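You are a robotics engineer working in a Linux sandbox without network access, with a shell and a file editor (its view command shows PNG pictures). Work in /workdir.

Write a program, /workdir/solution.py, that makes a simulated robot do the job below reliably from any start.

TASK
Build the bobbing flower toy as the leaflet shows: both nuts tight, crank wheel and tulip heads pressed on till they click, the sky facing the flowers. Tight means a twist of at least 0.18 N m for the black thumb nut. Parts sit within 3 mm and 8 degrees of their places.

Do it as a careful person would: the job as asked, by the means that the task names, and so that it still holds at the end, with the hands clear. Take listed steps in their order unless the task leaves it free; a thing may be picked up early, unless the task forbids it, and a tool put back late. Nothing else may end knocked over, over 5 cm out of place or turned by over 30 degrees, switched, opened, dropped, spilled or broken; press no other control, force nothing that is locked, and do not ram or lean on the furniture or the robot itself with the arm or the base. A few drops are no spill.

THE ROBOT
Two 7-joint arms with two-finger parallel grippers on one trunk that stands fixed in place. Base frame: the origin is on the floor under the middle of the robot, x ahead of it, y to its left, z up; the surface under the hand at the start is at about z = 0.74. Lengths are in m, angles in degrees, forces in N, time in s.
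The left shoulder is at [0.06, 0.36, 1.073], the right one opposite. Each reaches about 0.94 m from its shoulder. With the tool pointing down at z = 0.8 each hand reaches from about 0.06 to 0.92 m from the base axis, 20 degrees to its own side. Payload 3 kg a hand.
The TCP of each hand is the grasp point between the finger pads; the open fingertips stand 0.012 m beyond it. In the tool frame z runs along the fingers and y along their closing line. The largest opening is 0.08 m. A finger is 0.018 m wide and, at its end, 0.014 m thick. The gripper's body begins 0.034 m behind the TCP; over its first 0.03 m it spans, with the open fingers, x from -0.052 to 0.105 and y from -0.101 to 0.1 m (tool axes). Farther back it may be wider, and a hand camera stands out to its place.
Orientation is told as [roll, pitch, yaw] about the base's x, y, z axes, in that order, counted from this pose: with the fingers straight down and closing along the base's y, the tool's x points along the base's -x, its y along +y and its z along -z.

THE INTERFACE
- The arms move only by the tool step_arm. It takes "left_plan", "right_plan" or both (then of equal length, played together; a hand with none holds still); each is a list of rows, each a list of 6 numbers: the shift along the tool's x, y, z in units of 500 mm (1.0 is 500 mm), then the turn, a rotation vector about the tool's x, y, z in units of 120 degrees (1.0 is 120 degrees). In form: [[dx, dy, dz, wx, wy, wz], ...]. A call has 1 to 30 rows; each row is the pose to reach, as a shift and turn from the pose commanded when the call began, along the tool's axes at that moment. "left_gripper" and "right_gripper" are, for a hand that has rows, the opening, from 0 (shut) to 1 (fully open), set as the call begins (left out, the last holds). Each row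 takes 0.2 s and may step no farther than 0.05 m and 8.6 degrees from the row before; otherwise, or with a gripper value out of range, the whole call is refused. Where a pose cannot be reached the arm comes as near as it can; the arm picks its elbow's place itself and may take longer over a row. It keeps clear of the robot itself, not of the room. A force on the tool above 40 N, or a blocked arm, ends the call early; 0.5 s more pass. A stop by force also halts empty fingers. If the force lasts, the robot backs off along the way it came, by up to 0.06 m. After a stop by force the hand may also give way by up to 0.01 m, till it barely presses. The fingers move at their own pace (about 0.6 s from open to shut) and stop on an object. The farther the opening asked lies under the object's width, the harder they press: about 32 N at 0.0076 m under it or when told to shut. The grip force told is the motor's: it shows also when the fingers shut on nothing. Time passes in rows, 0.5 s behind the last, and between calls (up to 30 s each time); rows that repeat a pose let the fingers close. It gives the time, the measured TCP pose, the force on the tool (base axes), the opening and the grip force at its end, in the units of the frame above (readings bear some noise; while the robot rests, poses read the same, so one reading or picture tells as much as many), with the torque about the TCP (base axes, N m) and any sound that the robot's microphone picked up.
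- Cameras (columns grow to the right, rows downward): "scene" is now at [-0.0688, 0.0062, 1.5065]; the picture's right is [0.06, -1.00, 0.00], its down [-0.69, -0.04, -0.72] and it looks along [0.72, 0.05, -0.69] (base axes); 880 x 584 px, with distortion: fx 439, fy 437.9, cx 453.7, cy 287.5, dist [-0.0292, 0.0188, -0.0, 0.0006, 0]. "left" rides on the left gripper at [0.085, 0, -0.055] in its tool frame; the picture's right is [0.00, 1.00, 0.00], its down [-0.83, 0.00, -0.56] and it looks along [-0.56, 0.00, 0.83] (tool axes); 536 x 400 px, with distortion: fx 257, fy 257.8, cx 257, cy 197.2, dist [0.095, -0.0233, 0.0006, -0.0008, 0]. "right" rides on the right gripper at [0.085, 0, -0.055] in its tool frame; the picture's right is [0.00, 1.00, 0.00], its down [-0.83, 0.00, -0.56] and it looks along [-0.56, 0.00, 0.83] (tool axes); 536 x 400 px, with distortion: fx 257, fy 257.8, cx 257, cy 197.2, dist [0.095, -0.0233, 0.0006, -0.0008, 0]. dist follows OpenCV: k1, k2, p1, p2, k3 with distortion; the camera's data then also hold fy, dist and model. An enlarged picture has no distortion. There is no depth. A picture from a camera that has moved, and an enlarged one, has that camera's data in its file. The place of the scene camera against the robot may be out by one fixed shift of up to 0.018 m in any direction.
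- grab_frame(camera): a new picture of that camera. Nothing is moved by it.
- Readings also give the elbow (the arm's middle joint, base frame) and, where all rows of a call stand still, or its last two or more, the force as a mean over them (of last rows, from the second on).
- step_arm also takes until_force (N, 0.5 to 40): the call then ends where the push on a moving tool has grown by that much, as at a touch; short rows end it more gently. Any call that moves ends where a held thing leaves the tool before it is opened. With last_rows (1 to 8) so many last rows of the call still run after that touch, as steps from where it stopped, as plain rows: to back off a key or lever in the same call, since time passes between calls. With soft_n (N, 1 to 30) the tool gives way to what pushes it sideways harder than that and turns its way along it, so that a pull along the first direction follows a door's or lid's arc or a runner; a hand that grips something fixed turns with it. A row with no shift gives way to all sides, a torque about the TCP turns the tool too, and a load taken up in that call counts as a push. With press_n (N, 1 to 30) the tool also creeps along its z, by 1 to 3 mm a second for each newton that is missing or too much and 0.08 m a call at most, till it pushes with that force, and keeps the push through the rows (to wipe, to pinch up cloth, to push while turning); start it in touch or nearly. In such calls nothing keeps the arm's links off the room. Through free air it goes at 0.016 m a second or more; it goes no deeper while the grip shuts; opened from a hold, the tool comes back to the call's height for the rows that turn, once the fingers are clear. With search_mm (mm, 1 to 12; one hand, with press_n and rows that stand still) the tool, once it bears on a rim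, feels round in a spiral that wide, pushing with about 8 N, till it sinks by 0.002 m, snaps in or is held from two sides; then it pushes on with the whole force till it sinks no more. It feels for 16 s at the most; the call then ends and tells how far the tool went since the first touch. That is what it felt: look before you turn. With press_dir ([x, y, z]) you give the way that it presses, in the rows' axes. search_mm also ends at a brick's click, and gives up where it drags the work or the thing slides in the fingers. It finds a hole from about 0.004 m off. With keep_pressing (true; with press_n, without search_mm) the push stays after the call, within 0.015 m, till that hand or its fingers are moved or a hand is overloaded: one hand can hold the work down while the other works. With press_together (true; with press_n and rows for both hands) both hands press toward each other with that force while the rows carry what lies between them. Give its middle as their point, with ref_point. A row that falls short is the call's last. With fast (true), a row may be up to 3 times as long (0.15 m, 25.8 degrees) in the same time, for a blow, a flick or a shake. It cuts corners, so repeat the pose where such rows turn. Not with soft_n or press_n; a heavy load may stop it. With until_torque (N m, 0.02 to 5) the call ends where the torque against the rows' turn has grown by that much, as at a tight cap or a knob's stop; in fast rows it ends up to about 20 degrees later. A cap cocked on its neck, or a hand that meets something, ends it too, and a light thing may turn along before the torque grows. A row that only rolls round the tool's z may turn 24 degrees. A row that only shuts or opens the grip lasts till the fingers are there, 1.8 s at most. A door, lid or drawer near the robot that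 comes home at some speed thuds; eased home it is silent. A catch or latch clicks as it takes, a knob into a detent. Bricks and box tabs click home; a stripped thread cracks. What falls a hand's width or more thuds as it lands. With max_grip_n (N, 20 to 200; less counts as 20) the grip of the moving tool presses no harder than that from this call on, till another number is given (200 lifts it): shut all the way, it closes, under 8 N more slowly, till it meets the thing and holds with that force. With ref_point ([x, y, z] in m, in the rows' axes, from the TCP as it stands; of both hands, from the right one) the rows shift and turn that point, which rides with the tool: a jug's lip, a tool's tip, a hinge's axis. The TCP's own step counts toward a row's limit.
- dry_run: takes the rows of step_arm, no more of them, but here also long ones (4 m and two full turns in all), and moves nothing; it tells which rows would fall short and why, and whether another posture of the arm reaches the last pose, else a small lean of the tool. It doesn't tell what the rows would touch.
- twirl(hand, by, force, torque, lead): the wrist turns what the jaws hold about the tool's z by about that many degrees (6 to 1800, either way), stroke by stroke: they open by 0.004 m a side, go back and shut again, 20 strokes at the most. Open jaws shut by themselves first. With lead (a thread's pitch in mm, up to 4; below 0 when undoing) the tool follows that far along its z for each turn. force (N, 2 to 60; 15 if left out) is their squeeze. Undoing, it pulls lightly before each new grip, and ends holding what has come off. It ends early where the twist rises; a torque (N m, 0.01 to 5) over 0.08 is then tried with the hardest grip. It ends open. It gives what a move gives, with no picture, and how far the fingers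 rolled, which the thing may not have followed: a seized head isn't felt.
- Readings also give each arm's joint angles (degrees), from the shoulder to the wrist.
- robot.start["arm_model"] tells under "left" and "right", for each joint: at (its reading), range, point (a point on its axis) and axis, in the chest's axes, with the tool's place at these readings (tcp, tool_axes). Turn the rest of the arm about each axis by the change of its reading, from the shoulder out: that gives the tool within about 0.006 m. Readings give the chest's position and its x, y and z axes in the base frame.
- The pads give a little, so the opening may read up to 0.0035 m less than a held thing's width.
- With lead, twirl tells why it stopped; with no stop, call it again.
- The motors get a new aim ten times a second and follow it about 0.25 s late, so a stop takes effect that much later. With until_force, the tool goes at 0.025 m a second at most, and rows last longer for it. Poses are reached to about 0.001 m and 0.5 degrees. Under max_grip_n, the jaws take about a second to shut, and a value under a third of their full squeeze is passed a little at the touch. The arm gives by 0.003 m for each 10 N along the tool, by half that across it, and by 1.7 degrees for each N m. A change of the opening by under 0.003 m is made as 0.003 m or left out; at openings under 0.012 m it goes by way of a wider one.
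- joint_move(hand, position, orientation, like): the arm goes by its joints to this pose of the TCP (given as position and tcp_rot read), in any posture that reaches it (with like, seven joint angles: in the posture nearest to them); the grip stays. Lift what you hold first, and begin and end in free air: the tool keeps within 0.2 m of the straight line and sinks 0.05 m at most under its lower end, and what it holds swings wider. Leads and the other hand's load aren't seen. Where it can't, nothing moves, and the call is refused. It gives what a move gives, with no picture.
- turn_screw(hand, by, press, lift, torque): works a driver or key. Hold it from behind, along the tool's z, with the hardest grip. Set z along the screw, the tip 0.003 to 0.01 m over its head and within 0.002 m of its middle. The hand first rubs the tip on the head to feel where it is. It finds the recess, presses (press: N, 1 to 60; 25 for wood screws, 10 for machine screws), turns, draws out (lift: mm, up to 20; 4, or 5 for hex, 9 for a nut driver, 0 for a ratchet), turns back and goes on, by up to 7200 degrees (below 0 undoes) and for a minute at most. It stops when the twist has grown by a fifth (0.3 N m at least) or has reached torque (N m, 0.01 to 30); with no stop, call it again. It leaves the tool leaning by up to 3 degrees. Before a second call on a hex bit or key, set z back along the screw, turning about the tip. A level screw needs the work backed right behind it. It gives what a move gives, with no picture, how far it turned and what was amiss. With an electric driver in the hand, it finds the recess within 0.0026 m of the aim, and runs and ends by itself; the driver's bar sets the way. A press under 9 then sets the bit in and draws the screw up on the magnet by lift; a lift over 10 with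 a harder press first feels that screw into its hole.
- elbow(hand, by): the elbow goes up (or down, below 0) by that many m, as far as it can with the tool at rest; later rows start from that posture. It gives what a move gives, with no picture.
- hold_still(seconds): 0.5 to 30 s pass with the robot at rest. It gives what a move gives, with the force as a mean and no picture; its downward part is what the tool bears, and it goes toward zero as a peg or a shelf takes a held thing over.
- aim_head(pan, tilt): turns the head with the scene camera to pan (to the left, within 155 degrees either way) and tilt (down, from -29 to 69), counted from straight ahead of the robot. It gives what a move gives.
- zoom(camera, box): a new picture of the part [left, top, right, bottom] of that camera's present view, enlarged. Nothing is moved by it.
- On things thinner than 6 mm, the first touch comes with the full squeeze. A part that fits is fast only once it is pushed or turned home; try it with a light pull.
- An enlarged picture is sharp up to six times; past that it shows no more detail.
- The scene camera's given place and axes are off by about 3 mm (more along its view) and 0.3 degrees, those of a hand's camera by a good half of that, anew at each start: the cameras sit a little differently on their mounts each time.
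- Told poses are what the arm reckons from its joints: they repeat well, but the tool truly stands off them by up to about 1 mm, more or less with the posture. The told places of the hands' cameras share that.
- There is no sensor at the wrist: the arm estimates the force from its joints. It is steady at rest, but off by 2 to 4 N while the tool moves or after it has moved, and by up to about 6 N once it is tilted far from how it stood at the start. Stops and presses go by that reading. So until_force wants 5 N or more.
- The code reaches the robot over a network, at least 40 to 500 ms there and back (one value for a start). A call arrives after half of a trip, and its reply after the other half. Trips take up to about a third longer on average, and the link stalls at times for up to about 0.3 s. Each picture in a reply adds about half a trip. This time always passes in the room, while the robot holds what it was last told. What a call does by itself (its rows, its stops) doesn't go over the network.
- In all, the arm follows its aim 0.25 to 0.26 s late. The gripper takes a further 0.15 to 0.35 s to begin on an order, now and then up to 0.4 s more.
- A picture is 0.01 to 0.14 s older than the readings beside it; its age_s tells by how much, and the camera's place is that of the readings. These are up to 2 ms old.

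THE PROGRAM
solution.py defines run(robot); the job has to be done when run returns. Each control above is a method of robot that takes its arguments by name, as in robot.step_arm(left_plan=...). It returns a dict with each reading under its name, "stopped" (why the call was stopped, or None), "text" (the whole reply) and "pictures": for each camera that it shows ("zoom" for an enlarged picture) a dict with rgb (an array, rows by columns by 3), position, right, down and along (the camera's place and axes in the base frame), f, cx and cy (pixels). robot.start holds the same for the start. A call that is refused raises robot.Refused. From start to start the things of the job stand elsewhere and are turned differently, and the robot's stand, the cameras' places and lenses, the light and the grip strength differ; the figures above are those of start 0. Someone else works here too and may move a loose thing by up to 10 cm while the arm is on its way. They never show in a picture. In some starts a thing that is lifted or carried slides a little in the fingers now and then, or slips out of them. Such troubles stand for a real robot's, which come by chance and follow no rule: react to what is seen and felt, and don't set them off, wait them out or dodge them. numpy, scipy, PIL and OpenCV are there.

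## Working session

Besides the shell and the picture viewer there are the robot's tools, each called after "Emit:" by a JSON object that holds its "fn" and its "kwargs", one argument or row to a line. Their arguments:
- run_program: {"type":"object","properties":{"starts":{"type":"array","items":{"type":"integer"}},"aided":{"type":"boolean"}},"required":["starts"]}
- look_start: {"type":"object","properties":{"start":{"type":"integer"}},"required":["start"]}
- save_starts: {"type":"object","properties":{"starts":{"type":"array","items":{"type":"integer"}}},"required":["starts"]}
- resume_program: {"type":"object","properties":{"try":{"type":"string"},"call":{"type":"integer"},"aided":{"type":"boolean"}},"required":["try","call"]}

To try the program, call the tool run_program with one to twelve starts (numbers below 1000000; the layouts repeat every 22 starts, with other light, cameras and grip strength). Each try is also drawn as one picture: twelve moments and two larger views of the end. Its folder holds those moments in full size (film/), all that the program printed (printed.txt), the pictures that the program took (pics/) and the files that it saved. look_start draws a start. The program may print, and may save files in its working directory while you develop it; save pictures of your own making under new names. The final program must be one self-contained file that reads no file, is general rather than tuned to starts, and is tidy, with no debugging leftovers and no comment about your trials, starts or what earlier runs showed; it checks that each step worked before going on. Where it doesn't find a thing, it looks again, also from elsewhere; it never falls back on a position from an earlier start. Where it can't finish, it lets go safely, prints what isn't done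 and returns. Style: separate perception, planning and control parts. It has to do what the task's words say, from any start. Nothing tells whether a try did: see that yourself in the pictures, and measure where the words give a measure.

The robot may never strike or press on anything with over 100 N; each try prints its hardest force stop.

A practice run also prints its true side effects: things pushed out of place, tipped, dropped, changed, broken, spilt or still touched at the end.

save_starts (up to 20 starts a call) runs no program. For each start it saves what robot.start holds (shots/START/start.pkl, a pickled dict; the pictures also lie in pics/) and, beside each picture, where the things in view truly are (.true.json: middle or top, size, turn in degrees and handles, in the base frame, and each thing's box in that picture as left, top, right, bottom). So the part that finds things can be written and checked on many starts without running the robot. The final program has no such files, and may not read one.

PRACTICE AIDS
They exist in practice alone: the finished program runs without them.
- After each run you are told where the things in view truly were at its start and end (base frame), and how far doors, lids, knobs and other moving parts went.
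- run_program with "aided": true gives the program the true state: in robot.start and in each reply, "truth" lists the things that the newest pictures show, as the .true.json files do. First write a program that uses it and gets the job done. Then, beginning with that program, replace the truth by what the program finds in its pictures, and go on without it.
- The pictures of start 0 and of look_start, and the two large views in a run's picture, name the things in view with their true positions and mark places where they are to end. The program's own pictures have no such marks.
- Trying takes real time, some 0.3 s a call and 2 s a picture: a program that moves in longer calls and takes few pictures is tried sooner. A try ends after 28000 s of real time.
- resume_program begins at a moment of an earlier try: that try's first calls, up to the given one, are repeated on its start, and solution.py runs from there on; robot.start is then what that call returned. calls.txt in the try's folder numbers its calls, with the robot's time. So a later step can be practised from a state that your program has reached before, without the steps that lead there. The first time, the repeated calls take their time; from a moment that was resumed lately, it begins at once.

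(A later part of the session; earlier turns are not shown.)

```bash
cd /workdir && cat src/50_planning.py
```

```text
# ======================================================================================================
# Planning
# ======================================================================================================

DOWN = np.diag([-1.0, 1.0, -1.0, 1.0])
HANDS = ("left", "right")
SHOULDERS = {"left": np.array([0.06, 0.36, 1.073]), "right": np.array([0.06, -0.36, 1.073])}
MIDDLE_ROLL = {"left": -45.0, "right": 45.0}
WRIST_BACK, WRIST_OFFSET, LONGEST_STRETCH, WIDEST_ROLL = 0.207, 0.088, 0.708, 150.0
EYE = np.array([0.085, 0.0, -0.055])
EYE_AXES = np.array([[0.0, 1.0, 0.0], [-0.8261, 0.0, -0.5635], [-0.5635, 0.0, 0.8261]])
WIDE_OPEN = 0.08
LEAST_GAP = 0.0015


def tool_pose(position, yaw=0.0, lean=0.0):
    """The tool turned by yaw from straight down, with its fingers leaning out toward that heading."""
    return shift(position) @ turn(Z, yaw) @ turn(Y, -lean) @ DOWN


def toward_shoulder(side, tools):
    """The way from the last joint's head to the shoulder, in the tools' axes."""
    way = SHOULDERS[side] - tools[..., :3, 3] + WRIST_BACK * tools[..., :3, 2]
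    return np.einsum("...i,...ij->...j", way, tools[..., :3, :3])


def posture(side, tools):
    """How far the arm is stretched (m), its last joint is rolled from mid-range and its wrist is bent (degrees)."""
    x, y, z = np.moveaxis(toward_shoulder(side, tools), -1, 0)
    return (np.hypot(np.hypot(x, y) - WRIST_OFFSET, z), wrap(np.degrees(np.arctan2(y, x)) - MIDDLE_ROLL[side]),
            np.degrees(np.arctan2(np.hypot(x, y), -z)))


def strain(side, tools, widest_roll=WIDEST_ROLL):
    """What it costs the arm to stand at these tool poses; infinite where it can't."""
    stretch, roll, bend = posture(side, tools)
    lean = np.degrees(np.arccos(np.clip(-tools[..., 2, 2], -1, 1)))
    cost = (lean / 40) ** 2 + (np.maximum(stretch - 0.67, 0) / 0.03) ** 2 + (np.maximum(abs(roll) - 100, 0) / 40) ** 2
    able = (0.3 < stretch) & (stretch < LONGEST_STRETCH) & (abs(roll) < widest_roll) & (bend > 22) & (bend < 135)
    return np.where(able & (lean < 80), cost, np.inf)


def within_reach(side, T):
    """The pose drawn toward the shoulder as far as the arm's length asks."""
    for _ in range(3):
        excess = max(posture(side, T)[0] - LONGEST_STRETCH + 0.001, 0)
        T = shift(unit((SHOULDERS[side] - at(T)) * (1, 1, 0)) * excess) @ T
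    return T


def arm_rods(side, T):
    """The wrist and the forearm as rods: (one end, other end, radius)."""
    offset = T[:3, :3] @ unit(toward_shoulder(side, T) * (1, 1, 0))
    wrist = at(T) - WRIST_BACK * T[:3, 2] + WRIST_OFFSET * offset
    axle = 0.05 * np.cross(T[:3, 2], offset)
    return [(wrist - axle, wrist + axle, 0.056), (wrist, wrist + 0.3 * unit(SHOULDERS[side] + 0.15 * Z - wrist), 0.058)]


def finger_boxes(opening):
    one = FINGER_BOXES + (0, opening / 2, 0)
    return np.vstack([one, np.sort(one * (1, -1, 1), axis=1)])


def lowest(boxes, poses):
    """The height over the table of the boxes' lowest corner, at each pose."""
    up = poses[..., 2, :3]
    return (up @ boxes.mean(axis=1).T - abs(up) @ (boxes[:, 1] - boxes[:, 0]).T / 2).min(axis=-1) + poses[..., 2, 3] - TABLE


def arm_cloud(side, T, berth=0.02):
    """Points on a skin that lies at some distance around an arm."""
    parts = [apply(T, grid(*[steps(a - berth, b + berth, 0.016) for a, b in box.T]))
             for box in np.vstack([HAND_BOXES, finger_boxes(WIDE_OPEN)[[0, 5]]])]
    ball = unit(grid(*[(-1, -0.4, 0.4, 1)] * 3))
    parts += [a + s * (b - a) + (radius + berth) * ball for a, b, radius in arm_rods(side, T) for s in steps(0, 1, 0.1)]
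    return np.vstack(parts)


class Space:
    """What an arm has to keep clear of, as points."""

    FAR = 0.03

    def __init__(self, clouds):
        points = np.vstack(clouds)
        self.points = points[np.argsort(points[:, 2])].astype(np.float32)
        self.heights = self.points[:, 2].copy()

    def above(self, z):
        return self.points[np.searchsorted(self.heights, np.float32(z - self.FAR)):]

    def gap(self, boxes, T):
        """The distance between the points and the boxes at that pose, up to FAR."""
        to_local, boxes = inverse(T).astype(np.float32), boxes.astype(np.float32)
        local = to_local[:3, :3] @ self.above(TABLE + lowest(boxes, T)).T + to_local[:3, 3:]
        for axis in (2, 0, 1):
            low, high = boxes[:, 0, axis].min() - self.FAR, boxes[:, 1, axis].max() + self.FAR
            local = local[:, (local[axis] > low) & (local[axis] < high)]
        outside = np.maximum(np.maximum(boxes[:, 0, :, None] - local, local - boxes[:, 1, :, None]), 0)
        return float(np.sqrt((outside ** 2).sum(axis=1).min(initial=self.FAR ** 2)))

    def body_gap(self, side, T):
        """The same for hand, wrist and forearm, with the table counted in."""
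        gap = min(self.gap(HAND_BOXES, T), lowest(HAND_BOXES, T))
        for a, b, radius in arm_rods(side, T):
            bottom = min(a[2], b[2]) - radius
            points = self.above(bottom) - a
            beside = points - np.outer(np.clip(points @ (b - a) / ((b - a) @ (b - a)), 0, 1), b - a)
            gap = min(gap, np.sqrt((beside ** 2).sum(axis=1).min(initial=1)) - radius, bottom - TABLE)
        return gap

    def hand_gap(self, side, T, opening):
        return min(self.body_gap(side, T), self.gap(finger_boxes(opening), T))


def tightness(gap):
    return np.inf if gap < LEAST_GAP else (max(0.008 - gap, 0) / 0.004) ** 2


# ---- Paths

def swing_and_yaw(T):
    swing = turn_onto(-Z, T[:3, 2])
    return turn_vector(swing), heading((inverse(swing) @ T @ DOWN)[:3, 0])


def righted(T, share):
    """The tool with that share of its lean taken back."""
    swing = swing_and_yaw(T)[0]
    return turn_about(at(T), turn(swing, -share * norm(swing))) @ T


def glide(side, start, goal, step, step_turn=7.5):
    """Poses along a straight line to the goal, yawing the way round that the wrist's range allows."""
    (swing0, yaw0), (swing1, yaw1) = swing_and_yaw(start), swing_and_yaw(goal)
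    swept = wrap(heading(at(goal) - SHOULDERS[side]) - heading(at(start) - SHOULDERS[side]))
    about = posture(side, goal)[1] - posture(side, start)[1] + swept
    yawed = about + wrap(yaw1 - yaw0 - about)
    count = int(np.ceil(max(norm(at(goal) - at(start)) / step, (abs(yawed) + norm(swing1 - swing0)) / step_turn, 1)))
    poses = []
    for s in np.arange(1, count + 1) / count:
        swing = swing0 + s * (swing1 - swing0)
        poses.append(shift(at(start) + s * (at(goal) - at(start))) @ turn(swing, norm(swing))
                     @ turn(Z, yaw0 + s * yawed) @ DOWN)
    return poses


def route(side, start, goal, space, opening, load=None):
    """A low, clear way to the goal in three stretches: up, across and down. None if there is none."""
    def gap(T):
        held = space.gap(load.shape.boxes, T @ load.local) if load else Space.FAR
        return min(space.hand_gap(side, T, opening), held)

    def stretch(a, b):
        return [within_reach(side, T) for T in glide(side, a, b, 0.03)]

    def narrowest(poses, needed):
        least = Space.FAR
        for T in poses:
            least = min(least, gap(T))
            if least < needed:
                break
        return least

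    best, best_gap = None, 0.004
    least_up, least_down = (min(0.7 * gap(T), 0.008) for T in (start, goal))
    for righting, back, rise in itertools.product((0, 0.5), (0, 0.06, 0.15), (0, 0.025, 0.05, 0.08, 0.12, 0.16, 0.21, 0.27)):
        top = max(start[2, 3], goal[2, 3]) + rise
        first, last = (within_reach(side, shift(-back, 0, top - T[2, 3]) @ righted(T, righting)) for T in (start, goal))
        up, across, down = stretch(start, first), stretch(first, last), stretch(last, goal)
        if top > 1.25 or np.isinf(strain(side, np.array(across), WIDEST_ROLL + 10)).any():
            continue
        width = narrowest(across, best_gap)
        if width > best_gap and narrowest(up, least_up) >= least_up and narrowest(down, least_down) >= least_down:
            best, best_gap = (up, across, down), width
            if width > 0.02:
                break
    return best


# ---- Grips

class Station:
    """A pose of a part, and the straight way and its length by which the part leaves or comes to it.

    Square: the fingers have to point along that way. Short: how far the part has yet to drop from there.
    Spares: by how much the open fingers may stand wider than the part."""

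    def __init__(self, pose, way=Z, length=0.015, cost=0.0, square=False, short=0.0, spares=(0.022, 0.013, 0.007)):
        self.pose, self.way, self.length, self.cost = pose, way, length, cost
        self.square, self.short, self.spares = square, short, spares


def first_station(thing):
    """Where a thing is taken. The sky leans back in its rack, and the closing fingers tip it forward."""
    if thing.kind is SKY and thing.root.kind is RACKS[2][0]:
        righted = thing.parent.pose @ SKY_RIGHTED
        return Station(righted, righted[:3, 2], 0.03, spares=(0.06,))
    raised = apply(thing.pose, thing.shape.cloud)[:, 2].min() > TABLE + 0.004
    return Station(thing.pose, length=0.05 if thing.root.kind is BASE else 0.035 if raised else 0.015)


class Grip:
    """How one hand stands at a part at a station, how wide it opens there and how it backs away when empty."""

    def __init__(self, side, tool, width, station, space, own):
        self.side, self.tool, self.width, self.station = side, tool, width, station
        self.opening, self.back, self.cost = None, None, np.inf
        carried = [shift(station.way * station.length * part) @ tool for part in (0.33, 0.67, 1)]
        body = min(space.body_gap(side, tool), own.gap(HAND_BOXES, tool))
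        if body < LEAST_GAP or np.isinf(strain(side, carried[-1])):
            return
        fingers = {}
        for spare in station.spares:
            opening = min(width + spare, WIDE_OPEN)
            boxes = finger_boxes(opening)
            if lowest(boxes, tool) > 0.001:
                fingers[opening] = min(space.gap(boxes, tool), own.gap(boxes, tool) + 0.001)
        if not fingers or max(fingers.values()) < LEAST_GAP:
            return
        self.opening = max(fingers, key=fingers.get)
        gap = min(body, fingers[self.opening], *(space.hand_gap(side, T, width) for T in carried))
        for way in (-tool[:3, 2], unit(Z - tool[:3, 2]), Z):
            poses = [shift(way * length) @ tool for length in (0.012, 0.025, 0.04, 0.055)]
            if gap >= LEAST_GAP and np.isfinite(strain(side, poses[-1])):
                cost = tightness(min(gap, *(min(space.hand_gap(side, T, self.opening), own.gap(HAND_BOXES, T),
                                                own.gap(finger_boxes(self.opening), T) + 0.001) for T in poses)))
                if cost < self.cost - 0.2:
                    self.cost, self.back = cost, way * 0.055
                if cost < tightness(gap) + 0.2:
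                    break


def grasps(holds):
    """Tool poses in a part's frame all round each hold's closing line, with their widths and costs."""
    poses, widths, costs = [], [], []
    for point, line, width, cost, *only in holds:
        way = only[0] if only else np.cross(unit(np.cross(line, Z if abs(line[2]) < 0.9 else X)), line)
        frame = at_mm(*point)
        frame[:3, :3] = np.column_stack([np.cross(line, way), line, way])
        around = [frame @ T @ flip for T in spins(Y, 360 if only else 15) for flip in spins(Z, 180)]
        poses, widths, costs = poses + around, widths + [width * MM] * len(around), costs + [cost] * len(around)
    return np.array(poses), np.array(widths), np.array(costs, float)


def plan_carries(kind, start, goals, stops, space, count, holding=None, hands=HANDS):
    """The cheapest chain of so many carries from the start to one of the goals, as pairs of grips; or None.

    Between two carries the part rests at one of the stops. A part that is in a hand already comes with
    holding: (side, tool pose in the part's frame, width). Clearances are checked only for the chain in the lead."""
    if count > 1 and not stops:
        return None
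    poses, widths, costs = grasps(kind.holds)
    if holding:
        poses, widths, costs = np.vstack([poses, [holding[1]]]), np.append(widths, holding[2]), np.append(costs, 0)
    stations = [start, *goals, *(stops if count > 1 else ())]
    table = np.empty((len(stations), len(HANDS), len(poses), len(kind.twins)), np.float32)
    for index, station in enumerate(stations):
        tools = station.pose @ kind.twins[None] @ poses[:, None]
        able = (lowest(finger_boxes(0.02), tools) > 0.001) & (lowest(HAND_BOXES, tools) > LEAST_GAP)
        if station.square:
            able &= -tools[..., :3, 2] @ station.way > np.cos(np.radians(5))
        for hand, side in enumerate(HANDS):
            table[index, hand] = np.where(able & (side in hands), strain(side, tools), np.inf) + costs[:, None] / 2 + station.cost
    grips = {}
    if holding:
        table[0], table[1:, 1 - HANDS.index(holding[0]), -1] = np.inf, np.inf
        table[0, HANDS.index(holding[0]), -1, 0] = 0
        grips[0, HANDS.index(holding[0]), len(poses) - 1, 0] = None
    cheapest = table.min(axis=-1).reshape(len(stations), -1)
    ends = np.arange(1, 1 + len(goals))
    layers = [np.array([0])] + [np.arange(1 + len(goals), len(stations))] * (count - 1) + [ends]
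    own = {}
    for _ in range(1500):
        chain = cheapest_chain(cheapest, layers)
        if chain is None:
            return None
        entries = [(index, *divmod(column, len(poses))) for index, column in chain]
        entries = [(*entry, int(table[entry].argmin())) for entry in entries]
        unchecked = [entry for entry in entries if entry not in grips]
        if not unchecked:
            return [(grips[a], grips[b]) for a, b in zip(entries[::2], entries[1::2])]
        for index, hand, grasp, twin in unchecked:
            station = stations[index]
            if index not in own:
                own[index] = Space([apply(station.pose, kind.shape.cloud)])
            grip = Grip(HANDS[hand], station.pose @ kind.twins[twin] @ poses[grasp], widths[grasp], station, space, own[index])
            grips[index, hand, grasp, twin] = grip
            table[index, hand, grasp, twin] += grip.cost
            cheapest[index, hand * len(poses) + grasp] = table[index, hand, grasp].min()
    return None


def cheapest_chain(costs, layers):
    """Through one station of each layer, keeping a grasp (column) from each to the next: [(station, column), ...]."""
    total, trail = np.zeros(1), []
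    for here, there in zip(layers, layers[1:]):
        taken = total[:, None] + costs[here]
        brought = taken.min(axis=0) + costs[there]
        trail.append((here[taken.argmin(axis=0)], there, brought.argmin(axis=1)))
        total = brought.min(axis=1)
    if not np.isfinite(total).any():
        return None
    station, chain = layers[-1][total.argmin()], []
    for origins, there, columns in reversed(trail):
        column = int(columns[np.flatnonzero(there == station)[0]])
        chain = [(int(origins[column]), column), (int(station), column)] + chain
        station = origins[column]
    return chain


def resting_places(kind, space, count=2):
    """Stations on free spots of the table where a part can be put down to be taken anew."""
    spots = grid(steps(0.56, 0.76, 0.02), steps(-0.4, 0.4, 0.02))
    room = cKDTree(space.points[space.heights < TABLE + 0.2][::3, :2]).query(spots)[0] - kind.shape.radius
    costs = (np.maximum(0.05 - room, 0) / 0.025) ** 2 + np.hypot(spots[:, 0] - 0.58, spots[:, 1]) * 6
    costs[(room < 0.006) | (spots[:, 0] - kind.shape.radius < 0.51)] = np.inf
    stations = []
    for _ in range(count):
        k = costs.argmin()
        if np.isfinite(costs[k]):
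            stations += [Station(shift(*spots[k], 0) @ turn(Z, yaw) @ T, cost=costs[k] / 2)
                         for T, period in kind.rests[:kind.steady] for yaw in range(0, period, 45)]
            costs[np.linalg.norm(spots - spots[k], axis=1) < 0.1] = np.inf
    return stations


# ---- Sliding things within reach

def nudged(T, ahead, aside, yaw):
    """Poses on the table within these ranges of a pose: along x, along y, and turned either way."""
    return np.array([shift(x, y, 0) @ turn_about(at(T), turn(Z, angle)) @ T
                     for x, y, angle in grid(steps(*ahead, 0.005), steps(*aside, 0.01), steps(-yaw, yaw, 3))])


def room_around(shape, T, spots):
    """How far the nearest of the spots lies outside a thing's footprint; below 0 if one lies within."""
    outside = abs((spots - T[:2, 3]) @ T[:2, :2]) - shape.boxes[0, 1, :2]
    return (np.linalg.norm(np.maximum(outside, 0), axis=1) + np.minimum(outside.max(axis=1), 0)).min()


def shadow(points, height, step):
    return np.unique(np.round(points[points[:, 2] < TABLE + height, :2] / step), axis=0) * step


def effort(side, tools):
    """The strain at these tool poses, going on smoothly where they are out of reach."""
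    return np.minimum(strain(side, tools), 12) + (np.maximum(posture(side, tools)[0] - 0.675, 0) / 0.012) ** 2


def roomy_pose(shape, start, poses, costs, space, nudge=0.0, extra=lambda k: 0):
    """The cheapest of the poses to which a thing can slide, nudging nothing farther than given.

    Room around it counts too, and so does an extra cost that is worked out only for the poses in the lead."""
    taken = shadow(space.points, 0.1, 0.003)

    def room(T):
        return room_around(shape, T, taken) + nudge

    best, least, needed = start, np.inf, min(room(start) - 0.001, 0.006)
    for k in np.argsort(costs):
        if costs[k] >= least:
            break
        cost = costs[k] + (max(0.015 - room(poses[k]), 0) / 0.006) ** 2
        if cost < least and all(room(between(start, poses[k], share)) > needed for share in steps(0.2, 1, 0.2)):
            best, least = min((best, least), (poses[k], cost + extra(k)), key=lambda option: option[1])
    return best


def building_site(base, space):
    """A free pose for the toy at which each hand reaches its stud from straight above, with room for the crank."""
    poses = nudged(base, (-0.12, 0.02), (-0.06, 0.06), 24)
    costs = np.linalg.norm(poses[:, :2, 3] - base[:2, 3], axis=1) * 5 + (poses[:, 0, 0] / 0.25) ** 2
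    for side, stud in zip(HANDS, STUDS):
        costs += (np.maximum(posture(side, poses @ at_mm(*stud, 135) @ DOWN)[0] - 0.66, 0) / 0.012) ** 2
    room = cKDTree(shadow(space.points, 0.1, 0.003)).query((poses @ at_mm(150, 0, 0))[:, :2, 3])[0]
    return roomy_pose(BASE.shape, base, poses, costs + (np.maximum(0.05 - room, 0) / 0.03) ** 2, space)


def giving_way(rack, home, space):
    """A pose for a rack, hardly off its home, that leaves the most room behind it."""
    poses = nudged(home, (-0.04, 0), (-0.01, 0.01), 15)
    costs = np.array([apply(T, rack.shape.corners)[:, 0].max() / 0.004 + abs(T[1, 3] - home[1, 3]) / 0.01 for T in poses])
    return roomy_pose(rack.shape, rack.pose, poses, costs, space)


def away_from(root, thing, space):
    """A pose near by for the toy or a rack that leaves the fingers room round a thing beside it."""
    poses = nudged(root.pose if root.kind is BASE else root.home, (-0.03, 0.03), (-0.03, 0.03), 9)
    spots = shadow(apply(thing.pose, thing.shape.cloud), 0.1, 0.004)
    costs = np.array([max(0.035 - room_around(root.shape, T, spots), 0) / 0.003 + norm(at(T) - at(root.pose)) / 0.02
                      for T in poses])
    return roomy_pose(root.shape, root.pose, poses, costs, space)


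def carrying_efforts(side, kind, starts, slot, toy, sites):
    """The tool poses in the toy's frame that put a part in a slot, and the effort for each start, site and such pose."""
    tools, widths, costs = grasps(kind.holds)
    tools, costs = (kind.twins[:, None] @ tools).reshape(-1, 4, 4), np.tile(costs, len(kind.twins))
    space, raised = Space([toy]), shift(0, 0, 0.003) @ slot
    costs += [tightness(min(space.gap(HAND_BOXES, T), space.gap(finger_boxes(widths[0] + 0.007), T))) if T[2, 2] < -0.3
              else np.inf for T in raised @ tools]
    tools, costs = tools[costs < 8], costs[costs < 8]
    at_start = effort(side, np.reshape(starts, (-1, 1, 1, 4, 4)) @ kind.twins[:, None] @ tools).min(axis=1)
    return raised @ tools, at_start[:, None] + effort(side, (sites @ raised)[:, None] @ tools) + costs


def swung_in(rack, base, toy, space):
    """Where the sky's rack gets when it is pulled by the fence's left end till the left hand reaches the sky."""
    angles = steps(0, 24, 1.5)
    poses = np.array([rack.pose @ turn_about((0.11, 0, 0), turn(Z, angle)) for angle in angles])
    handy_site = shift(base[0, 3], 0.05, TABLE) @ turn(Z, -90)
    costs = carrying_efforts("left", SKY, poses @ SKY_RIGHTED, SKY_SLOT, toy, handy_site[None])[1].min(axis=(1, 2))
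    costs += angles / 10 + 1.5 * (angles > 0)
    costs[[norm(at(T) - at(rack.home)) > 0.045 or norm(turn_vector(inverse(rack.home) @ T)) > 25 for T in poses]] = np.inf
    return roomy_pose(rack.shape, rack.pose, poses, costs, space, 0.022)


def finishing_site(side, kind, start, slot, base, toy, space):
    """A free pose for the toy at which a hand can take a part at its start and reach its slot with the same grasp."""
    poses = nudged(base, (-0.04, 0.03), (-0.14, 0.14), 15)
    costs = 5 * np.linalg.norm(poses[:, :3, 3] - at(base), axis=1) + (poses[:, 0, 0] / 0.25) ** 2
    tools, (efforts,) = carrying_efforts(side, kind, start, slot, toy, poses)
    if kind is FENCE:
        needed = shadow(arm_cloud(side, start @ grasps([picket_hold(1, 27, 45)])[0][0], 0), 0.16, 0.012)
        costs += [(max(-room_around(BASE.shape, T, needed), 0) / 0.012) ** 2 for T in poses]

    def crowding(k):
        return min(efforts[k, g] + min(tightness(space.body_gap(side, poses[k] @ tools[g]) - 0.003), 15)
                   for g in np.argsort(efforts[k])[:5]) - efforts[k].min()

    return roomy_pose(BASE.shape, base, poses, costs + efforts.min(axis=1), space, extra=crowding)


# ---- Points of view

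def visible_outline(eye, scope, shapes, others):
    """For each of the placed shapes, how many of its outline's points within a scope (centre, radius) the eye sees."""
    target, radius = scope
    along = unit(target - eye)
    right = unit(np.cross(along, Z))
    camera = Camera(eye, [right, np.cross(along, right), along], 40 * norm(target - eye) / radius, (40, 40), (80, 80))
    return [len(Outline(camera, *placed, [p for p in shapes if p is not placed] + others, 400).points) for placed in shapes]


def view_worth(eye, scope, first_eye, shapes, others):
    """What a second picture from that eye adds to one from the first."""
    crossing = np.sin(np.radians(angle_between(scope[0] - eye, scope[0] - first_eye)))
    return crossing * np.prod(np.minimum(visible_outline(eye, scope, shapes, others), 80) / 80) ** (1 / len(shapes))


def looking(target, yaw, dip, distance):
    """The tool pose at which a hand's camera looks at the target with that heading and dip."""
    T = tool_pose((0, 0, 0), yaw, 36 - dip)
    return shift(target - distance * apply(turn(Z, yaw) @ turn(Y, dip), X) - apply(T, EYE)) @ T


def lookouts(side, scope, first_eye, shapes, others, space):
    """Clear tool poses from which a hand's camera sees the scope well, the best first, with their worth."""
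    (target, radius), options = scope, []
    for yaw, dip, distance in grid(range(-165, 180, 15), (18, 30, 45), 1.25 * radius + np.array([0.21, 0.28, 0.36])):
        T = looking(target, yaw, dip, distance)
        crossing = np.sin(np.radians(angle_between(target - apply(T, EYE), target - first_eye)))
        options.append((crossing, (1.2 - distance) / (1 + 0.2 * float(strain(side, T))), T))
    found = []
    for crossing, ease, T in sorted(options, key=lambda option: -option[0] * option[1]):
        if len(found) == 24 or crossing * ease <= max([0] + [worth for worth, _ in found]):
            break
        if space.hand_gap(side, T, WIDE_OPEN) > 0.02:
            found.append((ease * view_worth(apply(T, EYE), scope, first_eye, shapes, others), T))
    return sorted(found, key=lambda option: -option[0])
```

```bash
cd /workdir && sed -n 1,330p src/70_job.py
```

```text
# ======================================================================================================
# The job
# ======================================================================================================

PARKED = {"left": tool_pose((0.40, 0.55, 1.0), -25), "right": tool_pose((0.40, -0.55, 1.0), 25)}
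PARKED_JOINTS = [-22, -25, -8, 152, -4, 53, -51]
HOVER, STANDOFF = 0.005, 0.035
TOY_PLAY = (3, 3, 0.7, 0.2, 0.2, 1)


def ball(centre, radius):
    return centre + radius * np.vstack([np.eye(3), -np.eye(3)])


def corners_of(things, margin=0.008):
    return np.vstack([ball(corner, margin) for thing in things for corner in apply(thing.pose, thing.shape.corners)])


class Handler:
    """Finds things, takes them, carries them and puts them down."""

    def __init__(self, robot):
        self.rig, self.world = Rig(robot), World()
        self.arms, self.upset = self.rig.arms, False

    # ---- Getting about

    def space(self, arm=None, without=()):
        loads = [each.load for each in self.arms.values() if each is arm]
        return Space(self.world.clouds([*without, *loads]) + ([arm_cloud(arm.other.side, arm.other.pose)] if arm else []))

    def travel(self, arm, goal, opening=None, tolerance=0.012):
        """Takes a hand to a pose by a clear way."""
        stretches = route(arm.side, arm.pose, goal, self.space(arm), opening or arm.opening, arm.load)
        if stretches is None:
            raise Mishap(f"there is no clear way for the {arm.side} hand")
        poses = [T for stretch in stretches for T in stretch + stretch[-1:]]
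        arm.run(poses + poses[-1:] * 2, opening)
        if norm(at(arm.pose) - at(goal)) > tolerance:
            raise Mishap(f"the {arm.side} hand fell short of its goal")

    def park(self, *arms):
        """Takes hands out of the way, and brings their elbows up again, as these wander from move to move."""
        for arm in arms:
            if norm(at(arm.pose) - at(PARKED[arm.side])) > 0.02:
                self.travel(arm, PARKED[arm.side], None if arm.load else WIDE_OPEN, 0.15)
            for _ in range(3):
                if abs(arm.joints - PARKED_JOINTS).max() > 25 and not arm.unwind(PARKED[arm.side], PARKED_JOINTS):
                    arm.raise_elbow()

    def recover(self):
        """Backs the hands out of wherever they were working, and looks at everything anew."""
        for arm in sorted(self.arms.values(), key=lambda arm: arm.load is None):
            if arm.engaged and arm.load:
                station = arm.engaged.station
                if arm.line(shift(station.way * station.length) @ arm.pose, 0.004, until_force=15):
                    arm.engaged = None
            if arm.engaged:
                self.withdraw(arm)
        self.survey()
        self.upset = False

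    # ---- Looking

    def overview(self):
        (x, y), (dx, dy) = WORK_AREA
        return self.rig.look("scene", np.vstack([grid((x - dx, x + dx), (y - dy, y + dy), [TABLE]), (x + dx, y, TABLE + 0.25)]))

    def calibrate_hand(self, arm):
        """Finds how a hand's camera sits, from its own fingers seen against the table."""
        for x, y in ((0.52, 0.33), (0.48, 0.25), (0.56, 0.4)):
            T = tool_pose((x, y * np.sign(SHOULDERS[arm.side][1]), 1.02), lean=-12)
            arm.run(glide(arm.side, arm.pose, T, 0.04) + [T] * 4, WIDE_OPEN)
            view = self.rig.look(arm.side, apply(arm.pose, grid((-0.02, 0.02), (-0.06, 0.06), [0])))
            error = mount_error(view, arm.fingers)
            if error is not None:
                self.rig.sensors[arm.side].error = error @ arm.pose[:3, :3]
                arm.run(glide(arm.side, arm.pose, PARKED[arm.side], 0.04))
                return
        raise Mishap(f"the {arm.side} camera doesn't show its fingers")

    def calibrate_head(self):
        """Finds how the head's camera sits, from the toy's base as a hand's camera sees it."""
        base, arm = self.world.base, self.arms["right"]
        if not find(self.world, base, [self.overview()]):
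            raise Mishap("the base isn't in sight")
        head = self.rig.look("scene", corners_of([base], 0.02), 0.015)
        rough, views = base.pose, []
        for yaw in (0, 70):
            T = shift(base.middle[0], base.middle[1], 1.0) @ turn(Z, yaw) @ shift(-0.14, 0, 0) @ DOWN
            self.travel(arm, within_reach(arm.side, T))
            views.append(self.rig.look(arm.side, corners_of([base], 0.03)))
        self.park(arm)
        if not track(self.world, base, views, spread=(10, 10, 1, 0.2, 0.2, 10)):
            raise Mishap("the base isn't in sight")
        self.rig.sensors["scene"].error += at(base.pose) - at(rough)
        head.origin = head.origin + at(base.pose) - at(rough)
        fixed = Guess(base.shape, base.pose, base.pose, np.zeros(6))
        fit([fixed], [head])
        self.rig.sensors["scene"].error += fixed.camera_shifts["scene"]

    def survey(self):
        """Brings the place of everything on the table up to date, as the head sees it."""
        self.park(*self.arms.values())
        world, views = self.world, [self.overview()]

        def astray(root):
            in_view = len(Outline(views[0], root.shape, root.pose, world.placed([root])).points) >= 25
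            return in_view and not track(world, root, views, far=0.01)

        missing = [thing for thing in world.things if thing.parent is None and (not thing.known or astray(thing))]
        for root in missing:
            if root.kind.holds:
                root.forget()
        for root in missing:
            find(world, root, views)

    def look_about(self, area):
        """Pictures of an area from above and from several sides, the hands' first."""
        (x, y), half = area
        points, views = grid((x - half[0], x + half[0]), (y - half[1], y + half[1]), (TABLE, TABLE + 0.1)), []
        for side, yaw, dip in (("right", 65, 52), ("right", 140, 68), ("left", -65, 52), ("left", -140, 68)):
            arm = self.arms[side]
            T = within_reach(side, looking(np.array([x, y, TABLE + 0.02]), yaw, dip, 0.42))
            if not arm.other.load and route(side, arm.pose, T, self.space(arm), WIDE_OPEN):
                self.park(arm.other)
                self.travel(arm, T, WIDE_OPEN, 0.05)
                views.append(self.rig.look(side, points, 0.001))
        self.park(*self.arms.values())
        return views + [self.rig.look("scene", points, 0.002)]

    def locate(self, root):
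        """Searches the table piece by piece for a thing that the head hasn't found, first where it was last seen."""
        spots = list(grid((0.63, 0.83), (-0.12, 0.12, -0.36, 0.36)))
        if root.last_seen is not None:
            last = np.clip(root.last_seen[:2], (0.6, -0.45), (0.85, 0.45))
            spots = [last] + sorted(spots, key=lambda spot: norm(spot - last))
        for spot in spots:
            area = (spot, (0.14, 0.14))
            views = self.look_about(area)
            if root.kind.holds and len(views) > 1 and find_fallen(self.world, root, views, area):
                return
            if any(find(self.world, root, [view, *views[:k], *views[k + 1:]], area) for k, view in enumerate(views[:2])):
                return
        raise Mishap(f"the {root.kind.name} can't be found")

    def sight(self, thing, arm):
        """Corrects a standing thing's pose with a hand's camera."""
        world, root = self.world, thing.root
        views = [self.rig.look(arm.side, corners_of([thing], 0.012 if thing is root else 0.025))]
        stem = next((part for part in world.moving_parts() if part.kind in STEMS and thing.rides_on(part)), None)
        if stem:
            track_stem(world, stem, views)
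        elif not track(world, root, views, far=0.02):
            raise Mishap(f"the {root.kind.name} isn't where it was")
        if thing not in (root, stem):
            guess = refit(world, thing, views, SEATED if root is world.base else (1, 1, 0.3, 2, 2, 2))
            if not trusted(guess):
                thing.forget()
                raise Mishap(f"the {thing.kind.name} isn't where it was")
            thing.pose = guess.pose

    def sight_load(self, arm):
        thing = arm.load
        if not track_held(self.world, thing, arm.pose, [self.rig.look(arm.side, corners_of([thing], 0.015))]):
            raise Mishap(f"the {thing.kind.name} can't be made out in the fingers")

    def eyes_on(self, arm, scope, things):
        """The cameras to watch a hand's work with: its own, and the head's or the other hand's, brought to the side."""
        helper, first = arm.other, self.rig.camera(arm.side).origin
        shapes = [(thing.shape, thing.pose) for thing in things]
        others = self.world.placed(things) + arm.links
        by_head = 0.6 * view_worth(self.rig.camera("scene").origin, scope, first, shapes, others + helper.links)
        if not helper.engaged:
            for worth, T in lookouts(helper.side, scope, first, shapes, others, self.space(helper))[:3]:
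                if worth > max(by_head, 0.1) and route(helper.side, helper.pose, T, self.space(helper), WIDE_OPEN):
                    self.travel(helper, T, WIDE_OPEN)
                    return [arm.side, helper.side]
        return [arm.side, "scene"] if by_head > 0.1 else [arm.side]

    # ---- Taking and letting go

    def plan(self, thing, goals):
        """The first carry of the shortest chain that brings a thing to one of the goals."""
        arm, space = thing.parent, self.space(without=[thing])
        holding = (arm.side, inverse(thing.local), arm.load_width) if isinstance(arm, Arm) else None
        stops = resting_places(thing.kind, space)
        for count in (1, 2, 3):
            chain = plan_carries(thing.kind, first_station(thing), goals, stops, space, count, holding)
            if chain:
                return chain[0]
        if thing.parent is None:
            self.give_room(thing)
        raise Mishap(f"no hand can bring the {thing.kind.name} to its place")

    def reach_for(self, thing, grip):
        """Brings the open fingers round a thing."""
        arm, believed = self.arms[grip.side], thing.pose

        def tool():
            return thing.kind.like(thing.pose, believed) @ inverse(believed) @ grip.tool

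        if not arm.other.engaged:
            self.park(arm.other)
        if abs(arm.joints[2]) > 45:
            self.park(arm)
        self.travel(arm, shift(grip.back) @ grip.tool, grip.opening)
        self.sight(thing, arm)
        if norm(at(tool()) - at(grip.tool)) > 0.015:
            raise Mishap(f"the {thing.kind.name} has been moved")
        arm.line(shift(grip.back * 0.8) @ tool(), settle=False)
        arm.engaged = grip
        arrived = arm.line(tool(), until_force=8)
        self.sight(thing, arm)
        if not arrived or norm(at(tool()) - at(arm.pose)) > 0.005:
            raise Mishap(f"the fingers didn't get round the {thing.kind.name}")
        if norm(at(tool()) - at(arm.pose)) > 0.001:
            arm.line(tool(), 0.002, until_force=8)
        return arm

    def pinch(self, thing, grip):
        arm = self.reach_for(thing, grip)
        if not arm.grip(grip.width):
            raise Mishap(f"the fingers didn't close on the {thing.kind.name}")
        return arm

    def take(self, thing, grip):
        arm = self.pinch(thing, grip)
        thing.attach(arm, grip.station.pose if thing.kind is SKY else None)
        arm.load, arm.load_width = thing, arm.opening
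        arm.line(shift(grip.station.way * grip.station.length) @ arm.pose, 0.006, settle=False)
        arm.engaged = None

    def withdraw(self, arm, parent=None):
        """Opens the fingers and backs away."""
        grip, arm.engaged = arm.engaged, None
        if arm.load:
            arm.load.attach(parent)
            arm.load = None
        arm.set_opening(grip.opening)
        arm.line(shift(grip.back) @ arm.pose, 0.008)

    def carry(self, grip):
        """Carries the load till it hangs in front of its station. False if it has slid in the fingers on the way."""
        arm, station = self.arms[grip.side], grip.station
        self.travel(arm, within_reach(arm.side, shift(station.way * (station.length + STANDOFF)) @ grip.tool))
        self.sight_load(arm)
        if self.has_slid(arm.load, grip):
            return False
        arm.engaged = grip
        if not arm.line(shift(station.way * station.length) @ self.tool_for(arm.load, station.pose), until_force=8):
            raise Mishap(f"the {arm.side} hand met something on its way")
        return True

    def tool_for(self, thing, pose):
        """The tool pose that puts a held thing at that pose or at the nearest of its twins."""
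        return thing.kind.like(pose, thing.pose) @ inverse(thing.local)

    def has_slid(self, thing, grip):
        change = inverse(grip.tool) @ self.tool_for(thing, grip.station.pose)
        return norm(at(change)) > 0.005 or norm(turn_vector(change)) > 7

    def bring(self, thing, goals):
        """Fetches a thing, by way of the table where one carry won't do, till it hangs in front of one of the goals."""
        for _ in range(8):
            pick, place = self.plan(thing, goals)
            if pick:
                self.take(thing, pick)
            if self.carry(place):
                if place.station in goals:
                    return thing.parent
                self.put_down(thing.parent)
        raise Mishap(f"the {thing.kind.name} doesn't get to its place")

    def put_down(self, arm):
        thing, pose = arm.load, arm.engaged.station.pose
        arm.line(shift(0, 0, -0.002) @ self.tool_for(thing, pose), 0.0015, until_force=6)
        thing.pose = thing.kind.like(pose, thing.pose)
        self.withdraw(arm)

    # ---- Holding and sliding what stands on the table

    def grips_on(self, root, holds, goal, arm=None):
        """How a hand can hold a thing that stands by itself, where it is and at a goal."""
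        whole = Kind(root.kind.name, self.world.group_shape(root), [], holds=holds)
        space = self.space(arm, self.world.group(root))
        chain = plan_carries(whole, Station(root.pose), [Station(goal)], (), space, 1, hands=[arm.side] if arm else HANDS)
        if not chain:
            raise Mishap(f"no hand can get hold of the {root.kind.name}")
        return chain[0]

    def slide(self, root, goal, holds, least=0.03):
        """Moves a thing along the table with all that rides on it."""
        start = root.pose
        if norm(apply(goal, root.shape.corners) - apply(start, root.shape.corners)) < least:
            return
        grip, last = self.grips_on(root, holds, goal)
        arm = self.pinch(root, grip)
        start, held = root.pose, inverse(root.pose) @ arm.pose
        count = 1 + int(max(norm(at(goal) - at(start)) / 0.004, norm(turn_vector(inverse(start) @ goal)) / 1.5))
        arm.run([between(start, goal, min(k / count, 1)) @ held for k in range(1, count + 3)])
        root.pose, arm.engaged = goal, last
        self.withdraw(arm)
        self.sight(root, arm)

    def give_room(self, thing):
        """Slides the toy or a rack away from a thing that lies too near it to be taken."""
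        world, spots = self.world, shadow(apply(thing.pose, thing.shape.cloud), 0.1, 0.004)
        root = min((world.base, *world.racks), key=lambda root: room_around(root.shape, root.pose, spots) if root.known else 1)
        holds = handholds(world, root)
        if holds and room_around(root.shape, root.pose, spots) < 0.03:
            self.slide(root, away_from(root, thing, self.space(without=[thing, *world.group(root)])), holds)


class Seat:
    """A part's place: its pose on its host, the way out of it and how deep the part goes in (mm).

    mouth:  where the two first meet, in the part's frame.
    spin:   if the part may be turned anyhow about its x axis, the step in which that is tried.
    sinks:  how much farther the part may go in by itself.
    bites:  how far out the part stands when it begins to need screwing or pressing.
    drops:  from how high the part may be let fall where the hand can't take it all the way.
    pause:  how far in front of the seat the part waits to be measured.
    watch:  how far above the mouth, and how far around, the cameras watch it."""

    def __init__(self, host, local, depth, mouth=((0, 0, 0),), way=Z, spin=360, square=False, sinks=0, bites=0, drops=(0,),
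                 pause=8, watch=(0, 48)):
        self.host, self.local, self.local_way, self.spin, self.square = host, local, way, spin, square
```

```bash
cd /workdir && sed -n 331,600p src/70_job.py; cat src/80_steps.py
```

```text
        self.depth, self.mouth, self.sinks, self.bites, self.drops, self.pause, self.watch = (
            np.array(size) * MM for size in (depth, mouth, sinks, bites, drops, pause, watch))

    @property
    def pose(self):
        return self.host.pose @ self.local

    @property
    def way(self):
        return self.pose[:3, :3] @ self.local_way

    @property
    def entrance(self):
        return apply(self.pose, self.mouth) + self.way * self.depth

    @property
    def scope(self):
        return self.entrance.mean(axis=0) + self.way * self.watch[0], self.watch[1]

    def stations(self):
        return [Station(shift(self.way * drop) @ self.pose @ T, self.way, self.depth - drop + self.pause,
                        drop / self.depth * 2, self.square, drop) for T in spins(X, self.spin) for drop in self.drops]

    def nearest(self, thing):
        """The seated pose that comes nearest to how the thing stands."""
        pose = thing.kind.like(self.pose, thing.pose)
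        return pose @ turn(X, heading((pose[:3, :3].T @ thing.pose[:3, 1])[1:]) * (self.spin < 360))

    def misfit(self, thing):
        """How far the thing stands out of the seat, beside it (m) and askew (degrees)."""
        seated = self.nearest(thing)
        off = thing.middle - apply(seated, thing.shape.middle)
        out = off @ self.way
        return max(out, min(0, out + self.sinks)), norm(off - out * self.way), norm(turn_vector(inverse(seated) @ thing.pose))

    def holds(self, thing):
        out, beside, askew = self.misfit(thing)
        return out < 0.0025 and beside < 0.003 and askew < 7


class Builder(Handler):
    """Puts the toy together."""

    def measure(self, arm, thing, seat, eyes):
        """Measures a held thing and its seat together, in the pictures of two cameras."""
        world, host = self.world, seat.host
        (centre, radius), fingers = seat.scope, ball(at(arm.pose), 0.015)
        points = np.vstack([*[ball(point, 0.03) for point in seat.entrance], ball(centre, radius - 0.018), fingers])
        views = [self.rig.look(name, points, 0.0003 if name == arm.side else 0.0025) for name in eyes]
        if not track_held(world, thing, arm.pose, views):
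            raise Mishap(f"the {thing.kind.name} can't be made out in the fingers")
        if host is world.base:
            track(world, host, views, spread=TOY_PLAY, far=0.015)
        else:
            track_stem(world, host, views)
        apart, play = (world.moving_parts(), (2, 2, 0.7, 0.2, 0.2, 0.7)) if host is world.base else ([], (2, 2, 2, 1, 1, 0))
        guesses = [Guess(thing.shape, thing.pose, arm.pose, HELD),
                   Guess(world.group_shape(host, apart), host.pose, shift(seat.entrance.mean(axis=0)), play)]
        fit(guesses, views, world.placed([thing, *world.group(host, apart)]), 0.0015)
        if not trusted(guesses[1]):
            raise Mishap(f"the {host.kind.name} isn't where it was")
        thing.pose, host.pose = guesses[0].pose, guesses[1].pose

    def line_up(self, arm, thing, seat, eyes):
        """Brings a held thing just in front of its seat. Gives the tool pose at which it will be home."""
        for _ in range(3):
            self.measure(arm, thing, seat, eyes)
            if self.has_slid(thing, arm.engaged):
                raise Mishap(f"the {thing.kind.name} has slid in the fingers")
            home = seat.nearest(thing) @ inverse(thing.local)
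            hover = shift(seat.way * (seat.depth + HOVER)) @ home
            change = inverse(arm.pose) @ hover
            arm.line(hover, 0.004, until_force=8)
            if norm(at(change)) < 0.0045 and norm(turn_vector(change)) < 2.5:
                break
        return home

    def insert(self, arm, thing, seat, home):
        """Puts a held thing into its seat, as far as the hand can go; on a rim, the hand feels for the hole."""
        short = arm.engaged.station.short + seat.bites

        def lacking():
            return (at(arm.pose) - at(home)) @ seat.way - short

        clicks = self.rig.clicks
        arm.line(shift(seat.way * (short - 0.001)) @ home, 0.0015, until_force=7)
        if lacking() > 0.002 and arm.engaged.station.short < 0.008:
            arm.press(-seat.way, 9, search_mm=3)
        if lacking() > 0.002 and self.rig.clicks == clicks:
            raise Mishap(f"the {thing.kind.name} doesn't go in")

    def release(self, arm, seat):
        """From here on the load counts as a part of the toy, so the hand won't draw it out again."""
        if arm.load:
            arm.load.attach(seat.host)
            arm.load = None

    def click_on(self, arm, thing, seat, clicks):
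        """Presses a part on, no harder than it takes to hear one click more than so many."""
        for force in (12, 17, 22, 26, 30, 30):
            if self.rig.clicks == clicks:
                arm.press(-seat.way, force, rows=8)
        arm.press(-seat.way, 1, rows=8)
        self.release(arm, seat)
        if self.rig.clicks == clicks:
            raise Mishap(f"the {thing.kind.name} doesn't click")

    def screw(self, arm, seat):
        """Runs a nut down and tightens it; a weak grip may slip before the firmer twist is reached."""
        self.release(arm, seat)
        if not any(arm.twirl(1200, 0.12) for _ in range(4)):
            raise Mishap("the nut doesn't run down")
        if not any(arm.twirl(120, torque) for torque in (0.27, 0.27, 0.27, 0.21)):
            raise Mishap("the nut doesn't get tight")

    def steady(self, arm):
        """Holds the toy by its deck."""
        base = self.world.base
        self.pinch(base, self.grips_on(base, handholds(self.world, base), base.pose, arm)[0])

    def check(self, thing, seat, eyes):
        """Looks whether a thing that was let go sits in its seat."""
        world = self.world
        stems = [part for part in world.moving_parts() if part.kind in STEMS]
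        views = [self.rig.look(name, corners_of([thing, *stems], 0.02), 0.0015) for name in eyes]
        track(world, world.base, views, [thing], TOY_PLAY, 0.015)
        for stem in stems:
            track_stem(world, stem, views)
        if seat.bites:
            return
        spun = spins(X, 360 if seat.spin == 360 else 30)
        poses = [shift(seat.way * out) @ thing.pose @ T for T in spun for out in (0, 0.007)]
        believed, seen = thing.pose, track_seated(world, thing, poses, views)
        if seen is None:
            thing.forget()
            raise Mishap(f"the {thing.kind.name} isn't in its place")
        thing.pose = seen
        if not seat.holds(thing):
            raise Mishap(f"the {thing.kind.name} doesn't sit right")
        thing.pose = believed if thing in stems else seat.nearest(thing)

    def regrip(self, thing, seat):
        """Takes hold again of a part that is on the toy but not yet fast."""
        here = Station(thing.pose, seat.way, 0.003, square=seat.square)
        chain = plan_carries(thing.kind, here, [here], (), self.space(without=[thing]), 1)
        if not chain:
            raise Mishap(f"no hand can get hold of the {thing.kind.name}")
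        return self.pinch(thing, chain[0][0])

    def install(self, thing, seat):
        """Puts a part in its seat, going on from wherever an earlier attempt has left it."""
        if not thing.known:
            self.locate(thing.root)
        out, beside, askew = seat.misfit(thing)
        begun = not isinstance(thing.parent, Arm) and out < seat.bites + 0.0025 and beside < 0.003 and askew < 7
        if begun:
            thing.attach(seat.host)
            if not seat.bites:
                return
        clicks = self.rig.clicks
        arm = self.regrip(thing, seat) if begun else self.bring(thing, seat.stations())
        eyes = self.eyes_on(arm, seat.scope, [thing, seat.host])
        home = None if begun else self.line_up(arm, thing, seat, eyes)
        if thing.kind is CRANK:
            self.steady(arm.other)
        if not begun:
            self.insert(arm, thing, seat, home)
        if thing.kind is NUT:
            self.screw(arm, seat)
        elif seat.bites:
            self.click_on(arm, thing, seat, clicks)
        self.withdraw(arm, seat.host)
        if arm.other.engaged:
            self.withdraw(arm.other)
        thing.pose = seat.nearest(thing)
        self.check(thing, seat, eyes)
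        self.park(arm.other)

    def straighten(self, leaf):
        """Turns a flower by its head till its leaves stand along the toy again; pressing the heads on spins them."""
        world, stem = self.world, leaf.parent
        for _ in range(3):
            self.park(*self.arms.values())
            views = [self.rig.look("scene", corners_of([stem], 0.04), 0.002)]
            if not (track_stem(world, stem, views) and track_leaf(world, leaf, views)):
                raise Mishap("the leaves can't be made out")
            askew = heading((inverse(world.base.pose) @ LEAF.like(leaf.pose, world.base.pose))[:3, 0])
            if abs(askew) < 4:
                return
            height = at(next(part for part in world.group(stem) if part.kind in TULIPS).local)[2] / MM + 17
            self.slide(stem, stem.pose @ turn(Z, -askew), axial_holds(34, {height: 0}, [T[:3, 1] for T in spins(Z, 15)[:12]]), 0)

    def make_room(self, thing, seat):
        """Slides the toy and the racks to where the hands can reach what comes next."""
        world = self.world
        base, (cradle, _, sky_rack, _) = world.base, world.racks

        def slide(root, chooser, *arguments):
            self.slide(root, chooser(*arguments, self.space(without=world.group(root))), handholds(world, root))

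        if thing.kind is NUT:
            slide(cradle, giving_way, cradle, cradle.home)
        if thing.kind is NUT or (thing.kind is WALL and len(world.group(base)) > 1):
            slide(base, building_site, base.pose)
        if thing.kind is FENCE:
            slide(sky_rack, swung_in, sky_rack, base.pose, world.group_shape(base).cloud)
        if thing.kind in (TOADSTOOL, FENCE, SKY):
            slide(base, finishing_site, "right" if thing.kind is TOADSTOOL else "left", thing.kind, first_station(thing).pose,
                  seat.local, base.pose, world.group_shape(base).cloud)

    def prepare(self):
        """Calibrates the cameras and finds the things on the table."""
        for arm in self.arms.values():
            self.calibrate_hand(arm)
        self.calibrate_head()
        self.survey()
        for root in self.world.racks:
            if not root.known:
                self.locate(root)

    def persist(self, step, *arguments, tries=8):
        """Tries a step till it has worked, and tells whether it has."""
        for _ in range(tries):
            try:
                if self.upset:
                    self.recover()
                step(*arguments)
                return True
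            except Mishap as mishap:
                self.upset = True
                print(f"Trouble: {mishap}.")
        return False

    def put_away(self):
        """Lays down what the hands still hold, and takes them clear."""
        for arm in self.arms.values():
            if arm.load:
                self.put_down(self.bring(arm.load, resting_places(arm.load.kind, self.space(arm))))
        self.park(*self.arms.values())

    def build(self):
        """Builds the toy, and tells which parts aren't in place."""
        left = list(leaflet_steps(self.world))
        going = self.persist(self.prepare, tries=3)
        while going and left:
            thing, seat = left[0]
            if thing.kind is TOADSTOOL:
                for leaf in self.world.of_kind(LEAF):
                    self.persist(self.straighten, leaf, tries=2)
            self.persist(self.make_room, thing, seat, tries=3)
            going = self.persist(self.install, thing, seat)
            left = left[going:]
        self.persist(self.put_away, tries=3)
        return [thing.kind.name for thing, _ in left]


def handholds(world, root):
    """Where the toy or a rack can be pinched, as it now stands, to slide it or to steady it."""
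    riders = world.group(root, [root])
    if root is world.base and world.of_kind(DECK)[0] in riders:
        return [((x, 0, z), Y, 55.7, abs(x) / 200) for x in (-118, -105, -60, 0, 60, 105, 118) for z in (98, 102)]
    if root is world.base:
        return [((wall.local[0, 3] / MM, 0, z), Y, 55.2, (z - 60) / 33) for wall in riders if wall.kind is WALL
                for z in (60, 70, 80)]
    cradle, wall_rack, sky_rack, stem_rack = world.racks
    if root is cradle:
        return [((x, -12, 34), X, 10, 0) for x in (-82, 82)]
    if root is sky_rack:
        return [(apply(fence.local, point * MM) / MM, *rest) for fence in riders if fence.kind is FENCE
                for point, *rest in (picket_hold(-1, slant, 31) for slant in (27, 33))]
    return [((x, 0, 26), Y, 49.6, abs(x) / 100) for x in (-80, -46, 0, 46, 80) if root is stem_rack]


def leaflet_steps(world):
    """The parts in the leaflet's order, each with its seat. In the toy's frame x runs to the right and y away."""
    base = world.base
    (camshaft,), (deck,), (crank,), (toadstool,), (fence,), (sky,) = map(
        world.of_kind, (CAMSHAFT, DECK, CRANK, TOADSTOOL, FENCE, SKY))
    stems, tulips = ([world.of_kind(kind)[0] for kind in kinds] for kinds in (STEMS, TULIPS))
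    for wall, x in zip(world.of_kind(WALL), (-115, 115)):
        yield wall, Seat(base, at_mm(x, 0, 6), 14, [(0, -20, 0), (0, 20, 0)])
    yield camshaft, Seat(base, at_mm(0, 0, 60), 38, [(-115, 0, -5), (115, 0, -5)], spin=15)
    yield deck, Seat(base, at_mm(0, 0, 92), 25, [(*stud, 0) for stud in STUDS])
    for nut, stud in zip(world.of_kind(NUT), STUDS):
        yield nut, Seat(base, at_mm(*stud, 104), 13, square=True, bites=6.3)
    yield crank, Seat(base, at_mm(125, 0, 60), 15.5, way=X, spin=45, bites=3)
    for k in (2, 0, 1):
        yield stems[k], Seat(base, at_mm(52 * (k - 1), 0, 81), 37, sinks=12)
    for k, leaf in zip((2, 0, 1), world.of_kind(LEAF)):
        yield leaf, Seat(stems[k], at_mm(0, 0, STEM_LENGTHS[k] - 44), 44, drops=(0, 10, 20, 28))
    for k in (2, 0, 1):
        yield tulips[k], Seat(stems[k], at_mm(0, 0, STEM_LENGTHS[k] - 11), 11, bites=5.5)
    yield toadstool, Seat(base, at_mm(-85, -48, 6), 14, drops=(0, 5), pause=20)
    yield fence, Seat(base, at_mm(30, -50, 6), 14, [(-30, 0, 0), (30, 0, 0)], drops=(0, 5))
    yield sky, Seat(base, SKY_SLOT, 14, [(-45, 0, 0), (45, 0, 0)], drops=(0, 5), pause=30, watch=(100, 140))


def run(robot):
    undone = Builder(robot).build()
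    print(f"Not done: {', '.join(undone)}." if undone else "The toy is built.")
```

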